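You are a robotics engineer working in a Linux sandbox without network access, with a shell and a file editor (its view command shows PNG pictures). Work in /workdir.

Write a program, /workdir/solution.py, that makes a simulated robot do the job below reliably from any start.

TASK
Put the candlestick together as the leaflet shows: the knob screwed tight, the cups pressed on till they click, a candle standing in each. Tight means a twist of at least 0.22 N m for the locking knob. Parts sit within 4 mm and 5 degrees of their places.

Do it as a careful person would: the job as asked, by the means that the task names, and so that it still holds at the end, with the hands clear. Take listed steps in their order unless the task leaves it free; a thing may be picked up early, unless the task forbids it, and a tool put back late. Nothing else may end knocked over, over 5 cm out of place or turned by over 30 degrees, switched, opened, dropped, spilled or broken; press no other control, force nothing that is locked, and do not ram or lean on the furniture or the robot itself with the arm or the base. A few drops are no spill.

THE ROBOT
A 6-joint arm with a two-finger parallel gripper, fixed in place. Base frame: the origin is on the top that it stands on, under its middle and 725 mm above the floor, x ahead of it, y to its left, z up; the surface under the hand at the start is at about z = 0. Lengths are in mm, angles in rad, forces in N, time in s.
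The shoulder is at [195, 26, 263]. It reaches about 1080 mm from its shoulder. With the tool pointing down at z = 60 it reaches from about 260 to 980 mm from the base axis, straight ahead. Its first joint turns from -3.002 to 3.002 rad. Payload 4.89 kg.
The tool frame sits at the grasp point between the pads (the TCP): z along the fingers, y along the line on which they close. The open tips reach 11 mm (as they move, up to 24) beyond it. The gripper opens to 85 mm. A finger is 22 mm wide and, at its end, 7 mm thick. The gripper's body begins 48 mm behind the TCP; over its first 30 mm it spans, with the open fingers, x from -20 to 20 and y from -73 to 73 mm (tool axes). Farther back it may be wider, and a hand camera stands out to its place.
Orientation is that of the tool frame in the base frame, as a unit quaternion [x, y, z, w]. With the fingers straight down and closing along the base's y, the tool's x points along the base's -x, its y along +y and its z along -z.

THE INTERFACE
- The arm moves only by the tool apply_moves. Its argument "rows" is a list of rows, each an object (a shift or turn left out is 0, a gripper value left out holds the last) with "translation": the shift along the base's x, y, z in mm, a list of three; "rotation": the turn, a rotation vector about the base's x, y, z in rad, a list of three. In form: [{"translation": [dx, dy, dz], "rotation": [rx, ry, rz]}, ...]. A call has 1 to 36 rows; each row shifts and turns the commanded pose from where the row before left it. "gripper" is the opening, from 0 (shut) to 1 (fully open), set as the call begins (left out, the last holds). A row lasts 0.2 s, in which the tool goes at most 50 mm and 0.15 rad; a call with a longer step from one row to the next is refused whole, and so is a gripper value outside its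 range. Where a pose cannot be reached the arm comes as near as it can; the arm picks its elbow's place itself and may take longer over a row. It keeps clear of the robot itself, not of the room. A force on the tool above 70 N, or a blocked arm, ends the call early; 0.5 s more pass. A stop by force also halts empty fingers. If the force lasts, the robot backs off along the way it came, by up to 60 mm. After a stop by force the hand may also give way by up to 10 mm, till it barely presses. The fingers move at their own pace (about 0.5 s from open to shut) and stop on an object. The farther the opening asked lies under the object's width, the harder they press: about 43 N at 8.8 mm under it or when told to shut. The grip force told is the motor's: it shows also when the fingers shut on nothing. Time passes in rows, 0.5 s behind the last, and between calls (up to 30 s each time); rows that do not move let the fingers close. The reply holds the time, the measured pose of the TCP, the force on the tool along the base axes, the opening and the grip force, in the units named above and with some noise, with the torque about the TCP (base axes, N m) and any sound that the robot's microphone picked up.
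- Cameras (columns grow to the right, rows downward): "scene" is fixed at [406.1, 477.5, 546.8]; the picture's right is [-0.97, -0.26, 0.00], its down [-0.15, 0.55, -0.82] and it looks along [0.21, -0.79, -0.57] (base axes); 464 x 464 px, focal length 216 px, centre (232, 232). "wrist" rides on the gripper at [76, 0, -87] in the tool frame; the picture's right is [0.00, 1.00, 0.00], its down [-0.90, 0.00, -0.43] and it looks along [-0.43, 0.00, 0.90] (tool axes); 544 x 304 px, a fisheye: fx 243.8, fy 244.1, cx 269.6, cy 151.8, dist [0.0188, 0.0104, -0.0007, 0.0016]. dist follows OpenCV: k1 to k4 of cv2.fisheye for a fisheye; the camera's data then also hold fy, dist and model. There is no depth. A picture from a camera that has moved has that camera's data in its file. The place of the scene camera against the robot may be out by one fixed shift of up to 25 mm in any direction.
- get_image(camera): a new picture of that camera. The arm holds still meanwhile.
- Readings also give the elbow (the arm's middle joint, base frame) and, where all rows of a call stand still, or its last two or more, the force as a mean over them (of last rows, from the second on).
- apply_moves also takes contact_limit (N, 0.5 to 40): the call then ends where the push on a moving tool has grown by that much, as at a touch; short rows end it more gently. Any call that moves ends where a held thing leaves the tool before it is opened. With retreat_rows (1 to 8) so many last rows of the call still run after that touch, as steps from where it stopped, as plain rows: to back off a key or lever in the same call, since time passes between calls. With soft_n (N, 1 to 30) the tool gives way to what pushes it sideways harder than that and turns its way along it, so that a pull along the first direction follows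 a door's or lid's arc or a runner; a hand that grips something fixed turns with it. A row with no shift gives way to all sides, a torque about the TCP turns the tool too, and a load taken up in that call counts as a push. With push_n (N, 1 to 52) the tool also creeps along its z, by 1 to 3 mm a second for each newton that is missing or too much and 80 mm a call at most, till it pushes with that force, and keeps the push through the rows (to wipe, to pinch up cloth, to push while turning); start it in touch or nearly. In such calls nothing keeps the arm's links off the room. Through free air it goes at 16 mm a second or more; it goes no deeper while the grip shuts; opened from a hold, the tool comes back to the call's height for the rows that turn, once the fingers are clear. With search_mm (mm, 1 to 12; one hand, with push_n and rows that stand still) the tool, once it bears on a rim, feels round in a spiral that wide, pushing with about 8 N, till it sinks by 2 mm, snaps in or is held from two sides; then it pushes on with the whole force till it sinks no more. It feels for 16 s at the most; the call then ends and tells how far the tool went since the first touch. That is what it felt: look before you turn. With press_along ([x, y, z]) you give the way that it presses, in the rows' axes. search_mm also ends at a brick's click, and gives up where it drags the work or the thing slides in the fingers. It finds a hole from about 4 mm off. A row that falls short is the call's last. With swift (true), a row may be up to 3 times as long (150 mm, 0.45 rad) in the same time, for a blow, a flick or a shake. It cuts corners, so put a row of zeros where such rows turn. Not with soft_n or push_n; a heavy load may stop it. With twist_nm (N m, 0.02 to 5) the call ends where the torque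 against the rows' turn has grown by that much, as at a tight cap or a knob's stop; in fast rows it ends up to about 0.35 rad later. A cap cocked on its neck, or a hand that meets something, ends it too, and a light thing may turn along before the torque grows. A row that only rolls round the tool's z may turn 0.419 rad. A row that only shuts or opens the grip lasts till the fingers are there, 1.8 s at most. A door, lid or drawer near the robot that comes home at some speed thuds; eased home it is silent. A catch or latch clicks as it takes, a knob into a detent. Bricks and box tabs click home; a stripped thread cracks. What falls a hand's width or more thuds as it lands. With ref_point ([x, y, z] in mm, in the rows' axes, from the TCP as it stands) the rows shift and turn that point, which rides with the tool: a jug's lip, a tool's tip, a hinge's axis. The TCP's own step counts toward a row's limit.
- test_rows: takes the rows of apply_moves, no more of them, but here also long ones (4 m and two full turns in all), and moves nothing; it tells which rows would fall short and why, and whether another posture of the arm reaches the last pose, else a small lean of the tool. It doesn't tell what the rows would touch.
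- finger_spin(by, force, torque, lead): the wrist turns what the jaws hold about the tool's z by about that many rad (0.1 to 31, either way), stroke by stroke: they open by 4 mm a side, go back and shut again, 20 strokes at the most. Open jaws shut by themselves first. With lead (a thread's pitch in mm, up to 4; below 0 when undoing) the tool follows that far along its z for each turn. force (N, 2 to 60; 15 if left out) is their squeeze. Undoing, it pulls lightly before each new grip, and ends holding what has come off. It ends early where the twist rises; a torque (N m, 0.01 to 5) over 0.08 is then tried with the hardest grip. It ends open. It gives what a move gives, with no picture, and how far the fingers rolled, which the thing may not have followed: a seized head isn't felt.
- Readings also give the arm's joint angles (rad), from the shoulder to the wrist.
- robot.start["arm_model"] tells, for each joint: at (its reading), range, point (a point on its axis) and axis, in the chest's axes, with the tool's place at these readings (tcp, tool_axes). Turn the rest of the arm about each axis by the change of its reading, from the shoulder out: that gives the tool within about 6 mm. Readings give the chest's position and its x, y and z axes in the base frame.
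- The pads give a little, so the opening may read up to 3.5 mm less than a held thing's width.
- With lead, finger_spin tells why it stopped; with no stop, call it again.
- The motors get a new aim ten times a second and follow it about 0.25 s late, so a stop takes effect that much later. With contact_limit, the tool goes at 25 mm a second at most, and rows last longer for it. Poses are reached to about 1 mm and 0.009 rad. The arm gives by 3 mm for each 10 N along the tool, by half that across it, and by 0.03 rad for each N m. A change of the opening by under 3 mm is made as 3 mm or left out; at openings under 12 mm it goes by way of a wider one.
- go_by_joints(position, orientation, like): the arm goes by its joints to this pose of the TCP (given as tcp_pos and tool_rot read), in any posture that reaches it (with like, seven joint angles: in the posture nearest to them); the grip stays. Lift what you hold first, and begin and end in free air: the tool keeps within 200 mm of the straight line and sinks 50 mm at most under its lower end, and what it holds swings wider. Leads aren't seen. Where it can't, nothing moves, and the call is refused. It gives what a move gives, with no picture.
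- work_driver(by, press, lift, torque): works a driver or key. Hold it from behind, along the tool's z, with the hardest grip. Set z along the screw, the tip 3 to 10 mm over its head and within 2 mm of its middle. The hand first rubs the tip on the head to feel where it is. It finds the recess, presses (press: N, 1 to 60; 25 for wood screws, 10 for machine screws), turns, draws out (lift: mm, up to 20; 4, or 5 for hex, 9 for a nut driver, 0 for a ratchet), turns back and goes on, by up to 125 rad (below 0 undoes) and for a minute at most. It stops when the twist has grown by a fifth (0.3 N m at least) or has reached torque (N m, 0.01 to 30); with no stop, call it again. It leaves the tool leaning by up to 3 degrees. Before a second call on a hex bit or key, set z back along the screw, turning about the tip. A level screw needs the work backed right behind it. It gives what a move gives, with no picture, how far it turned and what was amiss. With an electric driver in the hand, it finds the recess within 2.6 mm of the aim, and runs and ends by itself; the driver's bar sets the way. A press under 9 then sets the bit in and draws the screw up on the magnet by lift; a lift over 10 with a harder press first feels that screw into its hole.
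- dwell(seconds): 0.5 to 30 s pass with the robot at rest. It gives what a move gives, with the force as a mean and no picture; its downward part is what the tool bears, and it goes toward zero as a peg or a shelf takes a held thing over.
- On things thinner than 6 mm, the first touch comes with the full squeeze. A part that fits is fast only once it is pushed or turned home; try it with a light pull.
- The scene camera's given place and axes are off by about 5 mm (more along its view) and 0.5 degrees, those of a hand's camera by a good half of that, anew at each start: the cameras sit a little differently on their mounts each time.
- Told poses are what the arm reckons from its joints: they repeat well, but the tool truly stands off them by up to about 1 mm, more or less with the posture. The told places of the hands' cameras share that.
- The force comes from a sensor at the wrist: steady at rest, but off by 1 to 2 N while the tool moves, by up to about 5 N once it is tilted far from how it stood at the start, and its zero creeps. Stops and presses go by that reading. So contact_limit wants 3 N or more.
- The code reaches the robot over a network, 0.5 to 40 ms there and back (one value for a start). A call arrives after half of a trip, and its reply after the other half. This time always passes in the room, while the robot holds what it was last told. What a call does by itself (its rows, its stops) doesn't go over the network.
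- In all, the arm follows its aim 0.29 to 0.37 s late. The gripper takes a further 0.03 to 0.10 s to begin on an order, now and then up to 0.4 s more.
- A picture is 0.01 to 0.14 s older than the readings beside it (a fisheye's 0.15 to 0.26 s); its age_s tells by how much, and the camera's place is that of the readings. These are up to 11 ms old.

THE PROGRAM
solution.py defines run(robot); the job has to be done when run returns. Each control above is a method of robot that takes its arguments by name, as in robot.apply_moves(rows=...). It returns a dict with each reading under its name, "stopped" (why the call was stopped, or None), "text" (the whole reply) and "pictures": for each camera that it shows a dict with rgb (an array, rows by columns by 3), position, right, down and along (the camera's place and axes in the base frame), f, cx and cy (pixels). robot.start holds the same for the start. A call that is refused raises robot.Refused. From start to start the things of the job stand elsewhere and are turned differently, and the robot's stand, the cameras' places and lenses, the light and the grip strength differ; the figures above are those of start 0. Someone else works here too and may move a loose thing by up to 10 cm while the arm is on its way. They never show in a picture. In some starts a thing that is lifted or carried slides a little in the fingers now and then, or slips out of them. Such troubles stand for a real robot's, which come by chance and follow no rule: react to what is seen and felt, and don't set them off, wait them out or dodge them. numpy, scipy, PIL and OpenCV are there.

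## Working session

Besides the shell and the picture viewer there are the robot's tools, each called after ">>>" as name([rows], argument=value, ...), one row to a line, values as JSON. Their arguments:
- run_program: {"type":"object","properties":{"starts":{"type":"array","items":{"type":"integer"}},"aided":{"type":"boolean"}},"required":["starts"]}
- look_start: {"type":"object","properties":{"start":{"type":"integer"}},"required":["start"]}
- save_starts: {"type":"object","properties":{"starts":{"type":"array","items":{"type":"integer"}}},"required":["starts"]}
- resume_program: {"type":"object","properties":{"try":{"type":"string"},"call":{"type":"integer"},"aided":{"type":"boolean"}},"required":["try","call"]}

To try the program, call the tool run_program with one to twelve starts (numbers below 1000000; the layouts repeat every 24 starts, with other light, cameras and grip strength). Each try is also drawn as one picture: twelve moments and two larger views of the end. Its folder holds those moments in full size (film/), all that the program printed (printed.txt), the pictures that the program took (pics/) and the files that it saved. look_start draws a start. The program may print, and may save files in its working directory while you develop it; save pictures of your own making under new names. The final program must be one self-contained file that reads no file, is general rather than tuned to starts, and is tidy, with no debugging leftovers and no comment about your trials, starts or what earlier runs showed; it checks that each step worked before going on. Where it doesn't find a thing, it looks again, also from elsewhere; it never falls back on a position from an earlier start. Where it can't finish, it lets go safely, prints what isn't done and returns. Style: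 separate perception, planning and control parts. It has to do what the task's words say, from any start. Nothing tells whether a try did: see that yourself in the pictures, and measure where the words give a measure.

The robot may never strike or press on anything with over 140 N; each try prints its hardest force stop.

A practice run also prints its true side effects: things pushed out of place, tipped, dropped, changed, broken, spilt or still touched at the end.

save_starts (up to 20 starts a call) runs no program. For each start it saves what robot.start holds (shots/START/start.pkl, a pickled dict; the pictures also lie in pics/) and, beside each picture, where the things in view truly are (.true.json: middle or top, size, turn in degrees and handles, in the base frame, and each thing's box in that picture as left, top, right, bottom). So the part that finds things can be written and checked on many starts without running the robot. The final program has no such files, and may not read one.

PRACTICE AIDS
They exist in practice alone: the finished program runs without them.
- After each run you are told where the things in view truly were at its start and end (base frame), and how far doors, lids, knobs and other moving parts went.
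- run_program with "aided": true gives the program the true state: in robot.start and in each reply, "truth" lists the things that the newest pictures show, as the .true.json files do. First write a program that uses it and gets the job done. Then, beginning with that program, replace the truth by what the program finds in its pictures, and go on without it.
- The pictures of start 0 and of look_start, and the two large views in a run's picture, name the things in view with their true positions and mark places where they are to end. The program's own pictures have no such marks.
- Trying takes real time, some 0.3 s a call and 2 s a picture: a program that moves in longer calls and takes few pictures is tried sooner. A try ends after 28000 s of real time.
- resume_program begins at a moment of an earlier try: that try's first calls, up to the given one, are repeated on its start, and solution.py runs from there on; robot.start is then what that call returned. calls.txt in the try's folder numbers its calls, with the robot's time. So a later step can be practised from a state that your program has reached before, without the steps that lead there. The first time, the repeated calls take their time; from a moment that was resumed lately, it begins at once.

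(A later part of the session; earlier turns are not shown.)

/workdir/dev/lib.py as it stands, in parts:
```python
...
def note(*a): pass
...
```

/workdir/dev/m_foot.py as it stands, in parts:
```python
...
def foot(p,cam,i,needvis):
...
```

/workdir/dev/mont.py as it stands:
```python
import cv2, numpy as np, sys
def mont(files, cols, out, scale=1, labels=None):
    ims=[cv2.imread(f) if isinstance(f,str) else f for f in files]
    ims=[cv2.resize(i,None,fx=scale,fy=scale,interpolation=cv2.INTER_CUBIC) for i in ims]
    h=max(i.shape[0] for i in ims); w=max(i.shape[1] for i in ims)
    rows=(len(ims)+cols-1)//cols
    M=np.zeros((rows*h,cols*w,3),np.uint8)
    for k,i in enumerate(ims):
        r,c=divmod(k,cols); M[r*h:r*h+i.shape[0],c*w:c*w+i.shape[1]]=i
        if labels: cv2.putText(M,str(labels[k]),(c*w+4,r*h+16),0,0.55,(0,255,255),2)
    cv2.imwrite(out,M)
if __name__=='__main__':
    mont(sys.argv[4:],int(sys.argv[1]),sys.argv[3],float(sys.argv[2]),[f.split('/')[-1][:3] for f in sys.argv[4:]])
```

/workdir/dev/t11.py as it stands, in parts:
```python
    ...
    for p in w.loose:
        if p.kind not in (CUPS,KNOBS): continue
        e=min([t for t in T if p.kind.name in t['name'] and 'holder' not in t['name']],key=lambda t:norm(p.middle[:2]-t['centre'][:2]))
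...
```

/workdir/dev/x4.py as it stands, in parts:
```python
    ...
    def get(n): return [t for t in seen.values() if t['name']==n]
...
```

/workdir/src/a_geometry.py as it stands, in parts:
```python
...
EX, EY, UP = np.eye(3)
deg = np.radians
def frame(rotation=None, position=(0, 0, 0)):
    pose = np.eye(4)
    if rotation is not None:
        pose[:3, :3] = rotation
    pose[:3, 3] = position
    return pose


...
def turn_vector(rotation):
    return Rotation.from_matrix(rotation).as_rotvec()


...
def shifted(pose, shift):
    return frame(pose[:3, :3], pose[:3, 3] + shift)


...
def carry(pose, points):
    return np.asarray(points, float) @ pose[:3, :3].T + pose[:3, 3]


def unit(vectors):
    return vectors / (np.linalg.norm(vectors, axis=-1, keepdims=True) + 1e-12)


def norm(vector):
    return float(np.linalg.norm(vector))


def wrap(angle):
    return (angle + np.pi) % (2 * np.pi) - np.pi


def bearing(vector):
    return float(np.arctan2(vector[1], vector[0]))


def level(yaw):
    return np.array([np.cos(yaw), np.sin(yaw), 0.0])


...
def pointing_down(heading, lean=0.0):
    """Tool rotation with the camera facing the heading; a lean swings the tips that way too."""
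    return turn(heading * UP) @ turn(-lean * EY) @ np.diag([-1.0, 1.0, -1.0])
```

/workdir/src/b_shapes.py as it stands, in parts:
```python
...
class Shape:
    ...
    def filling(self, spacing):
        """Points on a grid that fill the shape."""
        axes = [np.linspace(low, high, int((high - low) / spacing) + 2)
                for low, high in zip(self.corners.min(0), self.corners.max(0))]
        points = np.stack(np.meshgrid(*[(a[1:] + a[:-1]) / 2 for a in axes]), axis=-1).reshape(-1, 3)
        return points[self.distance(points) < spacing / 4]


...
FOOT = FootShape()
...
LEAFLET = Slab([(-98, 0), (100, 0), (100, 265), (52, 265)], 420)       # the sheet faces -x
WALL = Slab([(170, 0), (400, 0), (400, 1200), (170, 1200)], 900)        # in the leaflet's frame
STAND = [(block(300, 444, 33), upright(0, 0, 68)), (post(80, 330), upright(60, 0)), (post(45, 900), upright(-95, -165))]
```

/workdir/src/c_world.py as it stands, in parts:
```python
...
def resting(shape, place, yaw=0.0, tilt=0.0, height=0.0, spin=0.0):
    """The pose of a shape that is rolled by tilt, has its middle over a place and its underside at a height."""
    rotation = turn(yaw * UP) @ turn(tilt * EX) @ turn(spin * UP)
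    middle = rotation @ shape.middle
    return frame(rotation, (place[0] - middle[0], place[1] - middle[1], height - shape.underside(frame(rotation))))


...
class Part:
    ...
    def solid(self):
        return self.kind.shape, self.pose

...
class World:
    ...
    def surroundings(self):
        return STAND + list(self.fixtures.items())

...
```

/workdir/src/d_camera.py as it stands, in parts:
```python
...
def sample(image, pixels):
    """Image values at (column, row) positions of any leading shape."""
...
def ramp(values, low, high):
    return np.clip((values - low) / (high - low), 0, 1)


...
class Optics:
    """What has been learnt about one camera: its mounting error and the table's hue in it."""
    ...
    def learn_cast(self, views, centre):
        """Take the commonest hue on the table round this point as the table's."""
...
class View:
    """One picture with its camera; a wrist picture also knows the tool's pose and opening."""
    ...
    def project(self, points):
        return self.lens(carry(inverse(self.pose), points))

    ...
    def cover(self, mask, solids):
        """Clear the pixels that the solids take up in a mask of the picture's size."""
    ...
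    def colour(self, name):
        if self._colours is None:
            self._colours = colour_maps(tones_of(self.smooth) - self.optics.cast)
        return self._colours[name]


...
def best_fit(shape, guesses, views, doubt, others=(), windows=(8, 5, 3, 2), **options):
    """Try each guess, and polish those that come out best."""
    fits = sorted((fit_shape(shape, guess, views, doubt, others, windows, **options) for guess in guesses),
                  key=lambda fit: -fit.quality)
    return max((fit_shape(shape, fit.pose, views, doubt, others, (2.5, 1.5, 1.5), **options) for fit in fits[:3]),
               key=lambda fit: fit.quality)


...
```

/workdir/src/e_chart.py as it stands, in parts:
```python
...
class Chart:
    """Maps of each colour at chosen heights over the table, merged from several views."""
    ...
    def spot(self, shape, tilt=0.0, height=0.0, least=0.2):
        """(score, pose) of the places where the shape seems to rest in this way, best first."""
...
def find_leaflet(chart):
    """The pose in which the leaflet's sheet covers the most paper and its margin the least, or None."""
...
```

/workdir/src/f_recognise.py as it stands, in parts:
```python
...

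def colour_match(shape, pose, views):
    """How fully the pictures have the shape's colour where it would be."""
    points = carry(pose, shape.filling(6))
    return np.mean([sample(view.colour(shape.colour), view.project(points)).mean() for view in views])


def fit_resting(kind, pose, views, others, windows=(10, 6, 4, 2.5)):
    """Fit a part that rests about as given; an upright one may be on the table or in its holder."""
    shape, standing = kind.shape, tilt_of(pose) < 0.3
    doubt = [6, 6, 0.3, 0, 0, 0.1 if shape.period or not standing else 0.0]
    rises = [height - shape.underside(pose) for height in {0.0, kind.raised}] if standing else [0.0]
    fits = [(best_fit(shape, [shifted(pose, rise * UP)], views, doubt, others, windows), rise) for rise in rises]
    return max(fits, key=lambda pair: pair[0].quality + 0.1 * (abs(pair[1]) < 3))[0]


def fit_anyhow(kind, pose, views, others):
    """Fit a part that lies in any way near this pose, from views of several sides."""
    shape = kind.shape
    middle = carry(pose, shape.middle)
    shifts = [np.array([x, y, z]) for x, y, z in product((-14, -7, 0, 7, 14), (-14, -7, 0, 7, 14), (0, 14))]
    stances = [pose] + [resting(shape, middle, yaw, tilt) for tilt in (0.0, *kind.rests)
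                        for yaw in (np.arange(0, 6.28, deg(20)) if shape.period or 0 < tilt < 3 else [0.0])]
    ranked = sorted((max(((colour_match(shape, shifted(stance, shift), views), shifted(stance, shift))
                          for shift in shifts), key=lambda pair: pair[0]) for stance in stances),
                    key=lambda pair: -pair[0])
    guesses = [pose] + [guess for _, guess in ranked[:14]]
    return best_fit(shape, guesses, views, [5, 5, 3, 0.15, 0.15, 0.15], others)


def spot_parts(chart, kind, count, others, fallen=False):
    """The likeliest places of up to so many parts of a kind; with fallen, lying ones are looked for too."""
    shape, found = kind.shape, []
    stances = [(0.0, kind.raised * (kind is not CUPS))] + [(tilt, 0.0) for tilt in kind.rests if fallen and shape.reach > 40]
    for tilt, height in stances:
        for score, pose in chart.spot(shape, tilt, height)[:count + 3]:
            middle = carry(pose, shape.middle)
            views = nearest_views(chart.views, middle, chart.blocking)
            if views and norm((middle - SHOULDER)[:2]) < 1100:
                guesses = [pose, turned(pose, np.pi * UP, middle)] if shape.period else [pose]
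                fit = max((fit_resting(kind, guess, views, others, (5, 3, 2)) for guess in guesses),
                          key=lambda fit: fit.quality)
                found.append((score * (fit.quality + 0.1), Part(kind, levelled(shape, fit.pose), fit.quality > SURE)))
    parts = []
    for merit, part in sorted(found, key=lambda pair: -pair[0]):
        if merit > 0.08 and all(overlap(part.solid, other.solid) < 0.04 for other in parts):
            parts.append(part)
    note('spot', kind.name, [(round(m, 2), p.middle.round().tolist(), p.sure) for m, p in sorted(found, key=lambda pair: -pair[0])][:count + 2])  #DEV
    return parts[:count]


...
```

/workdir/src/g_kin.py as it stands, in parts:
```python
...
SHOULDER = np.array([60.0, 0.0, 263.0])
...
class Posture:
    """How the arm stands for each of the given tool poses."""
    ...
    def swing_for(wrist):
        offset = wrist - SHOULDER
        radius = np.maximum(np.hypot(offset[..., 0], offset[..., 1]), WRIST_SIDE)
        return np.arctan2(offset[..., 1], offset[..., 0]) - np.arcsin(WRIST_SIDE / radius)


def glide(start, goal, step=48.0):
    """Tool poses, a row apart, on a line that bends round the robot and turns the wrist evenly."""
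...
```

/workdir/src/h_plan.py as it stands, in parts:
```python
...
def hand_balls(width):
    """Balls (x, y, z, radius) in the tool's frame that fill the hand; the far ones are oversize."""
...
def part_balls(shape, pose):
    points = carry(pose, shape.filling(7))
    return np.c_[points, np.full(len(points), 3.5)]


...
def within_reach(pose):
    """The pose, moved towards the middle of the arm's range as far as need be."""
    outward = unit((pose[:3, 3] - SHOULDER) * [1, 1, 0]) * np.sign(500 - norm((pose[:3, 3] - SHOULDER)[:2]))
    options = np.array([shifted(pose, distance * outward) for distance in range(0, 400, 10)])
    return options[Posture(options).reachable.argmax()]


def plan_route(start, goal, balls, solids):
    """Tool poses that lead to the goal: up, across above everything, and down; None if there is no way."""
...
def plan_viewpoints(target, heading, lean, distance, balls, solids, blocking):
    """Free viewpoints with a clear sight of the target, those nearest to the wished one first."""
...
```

View /workdir/view/a.png

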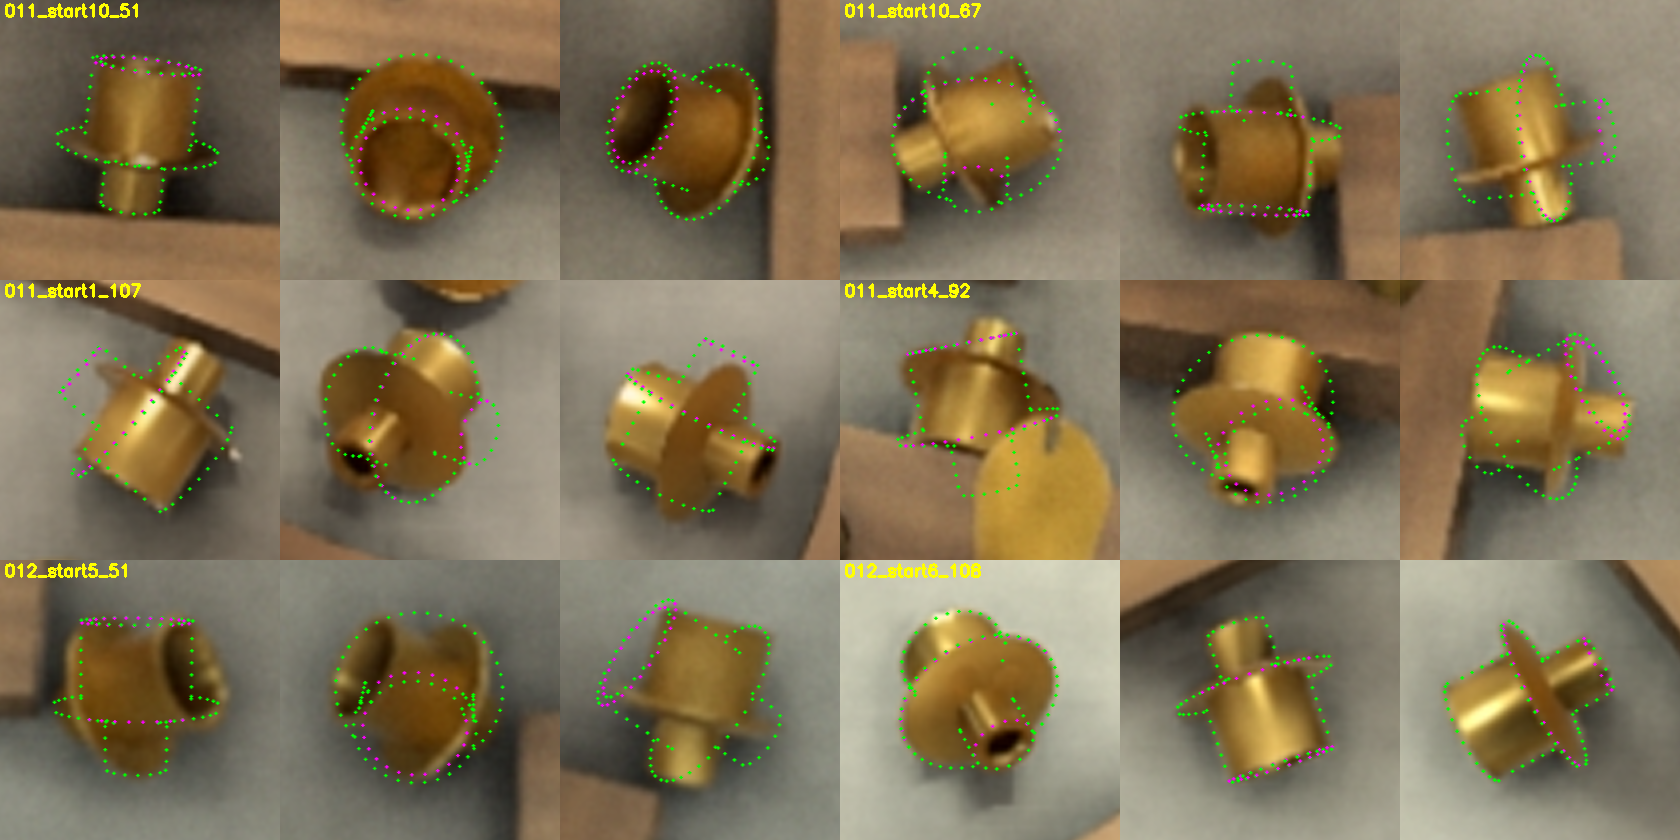

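```bash
cd /workdir; python3 - <<'E'
p='/workdir/src/f_recognise.py'; s=open(p).read()
a=s.index('def colour_match('); b=s.index('def fit_resting')
s=s[:a]+'''def rank_silhouettes(shape, stances, shifts, views, others):
    """The stances, each moved by the shift at which it covers most of its colour and least else; best first."""
    points = shape.filling(round(shape.reach / 18, 1))
    evidence = []
    for view in views:
        seen = np.ones(view.rgb.shape[:2], np.float32)
        view.cover(seen, view.own_parts + [solid for solid in others if solid[0].colour == shape.colour])
        evidence.append(cv2.copyMakeBorder(seen * (ramp(view.colour(shape.colour), 0.1, 0.6) - 0.5), *[200] * 4, 0))
    ranked = []
    for stance in stances:
        scores, middle = np.zeros(len(shifts)), carry(stance, shape.middle)
        for view, image in zip(views, evidence):
            pixels = np.clip(view.project(carry(stance, points)) + 200.5, 50, np.array(image.shape[::-1]) - 50).astype(int)
            low, high = pixels.min(0), pixels.max(0) + 1
            mask = np.zeros((high - low)[::-1], np.float32)
            mask[pixels[:, 1] - low[1], pixels[:, 0] - low[0]] = 1
            mask = cv2.morphologyEx(mask, cv2.MORPH_CLOSE, np.ones((3, 3)))
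            table = cv2.matchTemplate(image[low[1] - 48:high[1] + 48, low[0] - 48:high[0] + 48], mask, cv2.TM_CCORR)
            scores += sample(table, view.project(middle + shifts) - view.project(middle) + 48)
        ranked.append((scores.max(), shifted(stance, shifts[scores.argmax()])))
    return [pose for _, pose in sorted(ranked, key=lambda pair: -pair[0])]


'''+s[b:]
a=s.index('def fit_anyhow('); b=s.index('def spot_parts')
s=s[:a]+'''def fit_anyhow(kind, pose, views, others):
    """Fit a part that lies in any way near this pose, from views of several sides."""
    shape, middle = kind.shape, carry(pose, kind.shape.middle)
    tilts = (0.0, *kind.rests) if shape.period else deg(np.arange(0, 181, 15))
    stances = [resting(shape, middle, yaw, tilt) for tilt in tilts
               for yaw in np.linspace(0, 2 * np.pi, 36 if shape.period else int(24 * np.sin(tilt)) + 1, False)]
    shifts = np.array(list(product(range(-20, 21, 2), range(-20, 21, 2), range(0, 31, 3))), float)
    guesses = rank_silhouettes(shape, stances, shifts, views, others)[:8]
    return best_fit(shape, [pose] + guesses, views, [4, 4, 3, 0.15, 0.15, 0.15], others, (6, 4, 2.5))


'''+s[b:]
open(p,'w').write(s)
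E
sed -i 's/^        if p.kind not in (CUPS,KNOBS): continue/        if p.kind is not CUPS: continue/' dev/t11.py
cd dev; (python t11.py 011_start1 011_start4 012_start5 > /tmp/o1 & python t11.py 011_start10 012_start6 >/tmp/o2; wait); cat /tmp/o1 /tmp/o2 | grep -v T0; python3 -c "
from mont import mont; import glob
f=sorted(glob.glob('/tmp/any_*.png')); mont(f,2,'../view/a.png',0.7,[x[9:-4] for x in f])"
```

```text
011_start1
  cup T107 z-10 d227 e0 7 q0.36 e6.2 | any q0.82 e0.8 tilt 108 3s
011_start4
  cup T92 z-5 d231 e0 5 q0.43 e8.8 | any q0.74 e1.4 tilt 94 3s
012_start5
  cup T51 z-12 d230 e0 6 q0.33 e3.8 | any q0.69 e1.1 tilt 50 3s
011_start10
  cup T51 z-12 d238 e0 0 q0.42 e3.1 | any q0.67 e0.8 tilt 50 3s
  cup T67 z-13 d238 e0 6 q0.40 e6.2 | any q0.72 e1.0 tilt 67 3s
012_start6
  cup T108 z-10 d235 e0 8 q0.36 e6.0 | any q0.68 e0.4 tilt 110 3s
```

View /workdir/view/a.png

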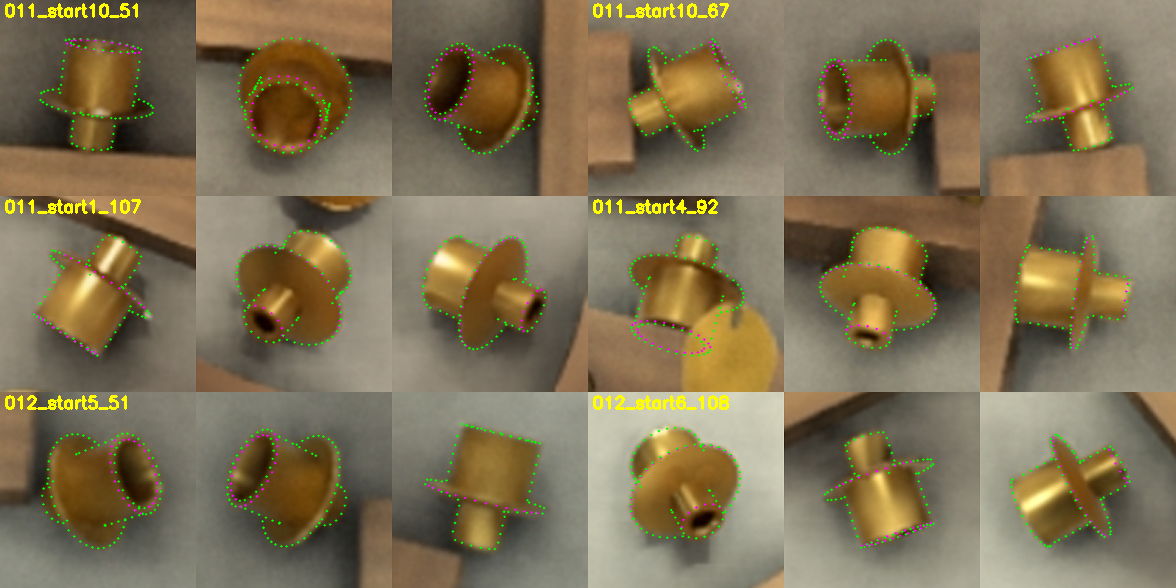

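```bash
cd /workdir; cat > src/i_hand.py <<'E'
# ======================================================================================
# Control: the hand
# ======================================================================================

STILL = {'translation': [0.0, 0.0, 0.0]}
FULL_OPENING, LOOKING_OPENING = 85.0, 14.0
GIVE = np.array([0.15, 0.15, 0.3])      # mm that the arm gives for each N


class Setback(Exception):
    """A step did not work, and may be tried again."""


class Slipped(Setback):
    """The held part has left the fingers."""

    def __init__(self, part):
        super().__init__(f'the {part.kind.name} slipped out of the fingers')
        self.part = part


def rows_through(poses, step=49.5, angle=0.148):
    """Rows that lead from the first pose through the others in straight lines."""
    rows = []
    for start, goal in zip(poses, poses[1:]):
        shift = goal[:3, 3] - start[:3, 3]
        vector = turn_vector(goal[:3, :3] @ start[:3, :3].T)
        count = int(max(1, np.ceil(norm(shift) / step), np.ceil(norm(vector) / angle)))
        rows += [{'translation': (shift / count).tolist(), 'rotation': (vector / count).tolist()}] * count
    return rows


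class Hand:
    """The robot's hand: moves to absolute poses, grips, feels, listens and takes pictures."""

    def __init__(self, robot, world):
        self.robot, self.world = robot, world
        self.reading = robot.start
        self.optics = Optics()
        self.settled = False
        self.held = None            # the held part, with its pose in the tool's frame
        self.held_width = 0.0
        self.free_force = np.zeros(3)
        self.clicked = False

    @property
    def pose(self):
        return frame(Rotation.from_quat(self.reading['tool_rot']).as_matrix(), self.reading['tcp_pos'])

    @property
    def width(self):
        return float(self.reading['grip_width'])

    @property
    def load(self):
        """The force on the tool beyond what it felt in free air."""
        return np.array(self.reading['force'], float) - self.free_force

    def balls(self, opening=None):
        widths = {round(self.width), round(self.width if opening is None else opening)}
        return np.vstack([hand_balls(width) for width in widths] + ([part_balls(*self.held.solid)] if self.held else []))

    def call(self, name, **arguments):
        self.reading = getattr(self.robot, name)(**arguments)
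        self.settled = False
        self.clicked |= bool(re.search(r'heard:.*(snap|click)', self.reading['text']))
        if self.held and self.width < self.held_width - 6:
            part, self.held = Part(self.held.kind, self.pose @ self.held.pose, sure=False), None
            raise Slipped(part)
        return self.reading['stopped']

    def run(self, rows, opening=None, **options):
        """Run rows; tells why they were cut short, if so."""
        if opening is not None:
            options['gripper'] = float(np.clip(opening / FULL_OPENING, 0, 1))
        for first in range(0, len(rows), 36):
            if self.call('apply_moves', rows=rows[first:first + 36], **options):
                return self.reading['stopped']
        self.settled = rows[-2:] == [STILL] * 2
        return None

    def move(self, *goals, step=49.5, settle=0, opening=None):
        """Go through free air, by way of the poses."""
        stopped = self.run(rows_through([self.pose, *goals], step) + [STILL] * settle, opening)
        if stopped and self.held:
            self.run([STILL] * 2)
        if stopped or goals and norm(self.pose[:3, 3] - goals[-1][:3, 3]) > (5 if settle else 15):
            raise Setback(f'a move fell short ({stopped})')

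    def feel(self, goal, limit, step=5.0):
        """Go gently to a pose, or until something is touched."""
        return self.run(rows_through([self.pose, goal], step), contact_limit=limit)

    def relieve(self):
        """Give way to what the tool presses on."""
        for _ in range(3):
            if norm(self.load) > 4:
                self.run([{'translation': (GIVE * self.load).tolist()}, STILL])

    def open_to(self, opening):
        self.held = None
        self.move(settle=2, opening=opening)

    def close_on(self, width):
        """Grip firmly; False if what is between the pads has another width."""
        self.move(settle=3, opening=max(width - 12, 0))
        return abs(self.width - width) < 0.1 * width + 1

    def can_follow(self, poses):
        thinned = poses[:-4:len(poses) // 25 + 1] + poses[-4:]
        return not self.robot.test_rows(rows=rows_through([self.pose, *thinned], 1000, 3)).get('would fall short')

    def travel(self, ways, opening=None):
        """Go to the first pose of the first way that can be followed to its end; tells which."""
        balls, solids = self.balls(opening), self.world.solids()
        for number, way in enumerate(ways[:40]):
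            route = plan_route(self.pose, way[0], balls, solids)
            if route and self.can_follow(route + list(way[1:])):
                self.move(*route, settle=2, opening=opening)
                self.free_force = np.array(self.reading['force'], float)
                return number
            note('no way', number, route is not None)  #DEV
        raise Setback('there is no free way for the arm')

    def look(self):
        if not self.settled:
            self.move(settle=2)
        return View(self.robot.get_image(camera='wrist')['pictures']['wrist'], self.optics, self.width)


E
cat > src/j_scout.py <<'E'
# ======================================================================================
# Control: looking for things
# ======================================================================================

def facing(point):
    """The camera's heading over a point when the wrist is not rolled."""
    return float(Posture.swing_for(point))


class Scout:
    """Takes the camera to where things can be seen, and keeps the world up to date."""

    def __init__(self, hand, world):
        self.hand, self.world = hand, world

    def view(self, target, heading, lean, distance, *left_out):
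        """A picture of the target from the wished viewpoint or the nearest free one."""
        opening = None if self.hand.held else LOOKING_OPENING
        poses = plan_viewpoints(target, heading, lean, distance, self.hand.balls(opening), self.world.solids(),
                                self.world.solids(*left_out))
        self.hand.travel([[pose] for pose in poses], opening)
        view = self.hand.look()
        if self.hand.held:
            view.own_parts.append((self.hand.held.kind.shape, view.tool @ self.hand.held.pose))
        return view

    def overview(self, place, heading):
        """A picture of the table round a place, from high up."""
        offset = (place - SHOULDER) * [1, 1, 0]
        target = SHOULDER * [1, 1, 0] + unit(offset) * np.clip(norm(offset), 330, 700)
        return self.view(target, heading + np.pi * (abs(wrap(heading - facing(target))) > 2.2), -0.3, 420)

    def views_round(self, target, distance, *left_out, sides=(-1.6, 0.0, 1.6)):
        sides = sides if Posture(self.hand.pose).roll > 0 else sides[::-1]
        return [self.view(target, facing(target) + side, 0.35 if side == 0 else 0.3 * min(side, 0) / 1.6, distance, *left_out)
                for side in sides]

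    def lookouts(self, first):
        """Places to look at when something is missing: the given ones, then all round the robot."""
        home = self.world.foot[:3, 3] if self.world.foot is not None else self.hand.pose[:3, 3]
        ring = [SHOULDER + radius * level(bearing(home - SHOULDER) + swing)
                for swing in (0, 0.6, -0.6, 1.1, -1.1) for radius in (400, 700)]
        return list(first) + [place for place in ring if abs(bearing(place - SHOULDER)) < 2.2]

    def survey(self):
        """Find the leaflet and the foot, calibrate the camera on the foot, and find the parts."""
        hand, world, start = self.hand, self.world, self.hand.pose[:3, 3]
        pictures = hand.robot.start['pictures']
        first = [View(pictures['scene'], Optics()), View(pictures['wrist'], hand.optics, hand.width)]
        views = []
        for side in (0.75, -0.75):
            pose = within_reach(frame(pointing_down(facing(start) + side, -0.15), (*start[:2], 400)))
            hand.move(*glide(hand.pose, pose), settle=2, opening=LOOKING_OPENING)
            views.append(hand.look())
        hand.optics.learn_cast(views, start)
        first[0].optics.learn_cast(first[:1], start)
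        leaflet = find_leaflet(Chart(first + views, STAND))
        if leaflet is not None:
            world.fixtures.update({LEAFLET: leaflet, WALL: leaflet})
        views += self.find_foot(first + views, calibrate=True)
        chart = Chart(views, world.solids())
        racks = [carry(pose, kind.shape.middle) for kind in (CANDLES, ARMS)
                 for _, pose in chart.spot(kind.shape, height=kind.raised, least=0.1)[:1]]
        heading = bearing(racks[0] - racks[-1]) + np.pi / 2 if racks else facing(start)
        views += [self.overview(place + 80 * unit(start - place), heading) for place in racks + [world.foot[:3, 3]]]
        self.take_stock(views, KINDS)

    def find_foot(self, views, calibrate=False):
        """Find the foot in these views or in new ones, and measure it from close by; gives the close views."""
        world, views, tried = self.world, list(views), []
        places = self.lookouts([] if world.foot is None else [world.foot[:3, 3]])
        former, world.foot = world.foot, None
        while True:
            spots = Chart(views, world.surroundings()).spot(FOOT.plate, least=0.15)[:3] if views else []
            spots = [(score, pose) for score, pose in spots if 200 < norm((pose[:3, 3] - SHOULDER)[:2]) < 900
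                     and all(norm(pose[:3, 3] - other) > 40 for other in tried)]
            for _, pose in sorted(spots, key=lambda spot: -spot[0] - 0.5 * foot_likeness(spot[1], views))[:1]:
                tried.append(pose[:3, 3])
                world.foot = pose
                world.fixtures[ASSEMBLY] = pose
                try:
                    close = self.views_round(pose[:3, 3] + 90 * UP, 170 + 110 * bool(world.mounted), *world.places())
                finally:
                    del world.fixtures[ASSEMBLY]
            if not places:
                raise Setback('the foot was not found')
            views.append(self.overview(places.pop(0), 0.0))

E
echo
```

```text
(no output)
```

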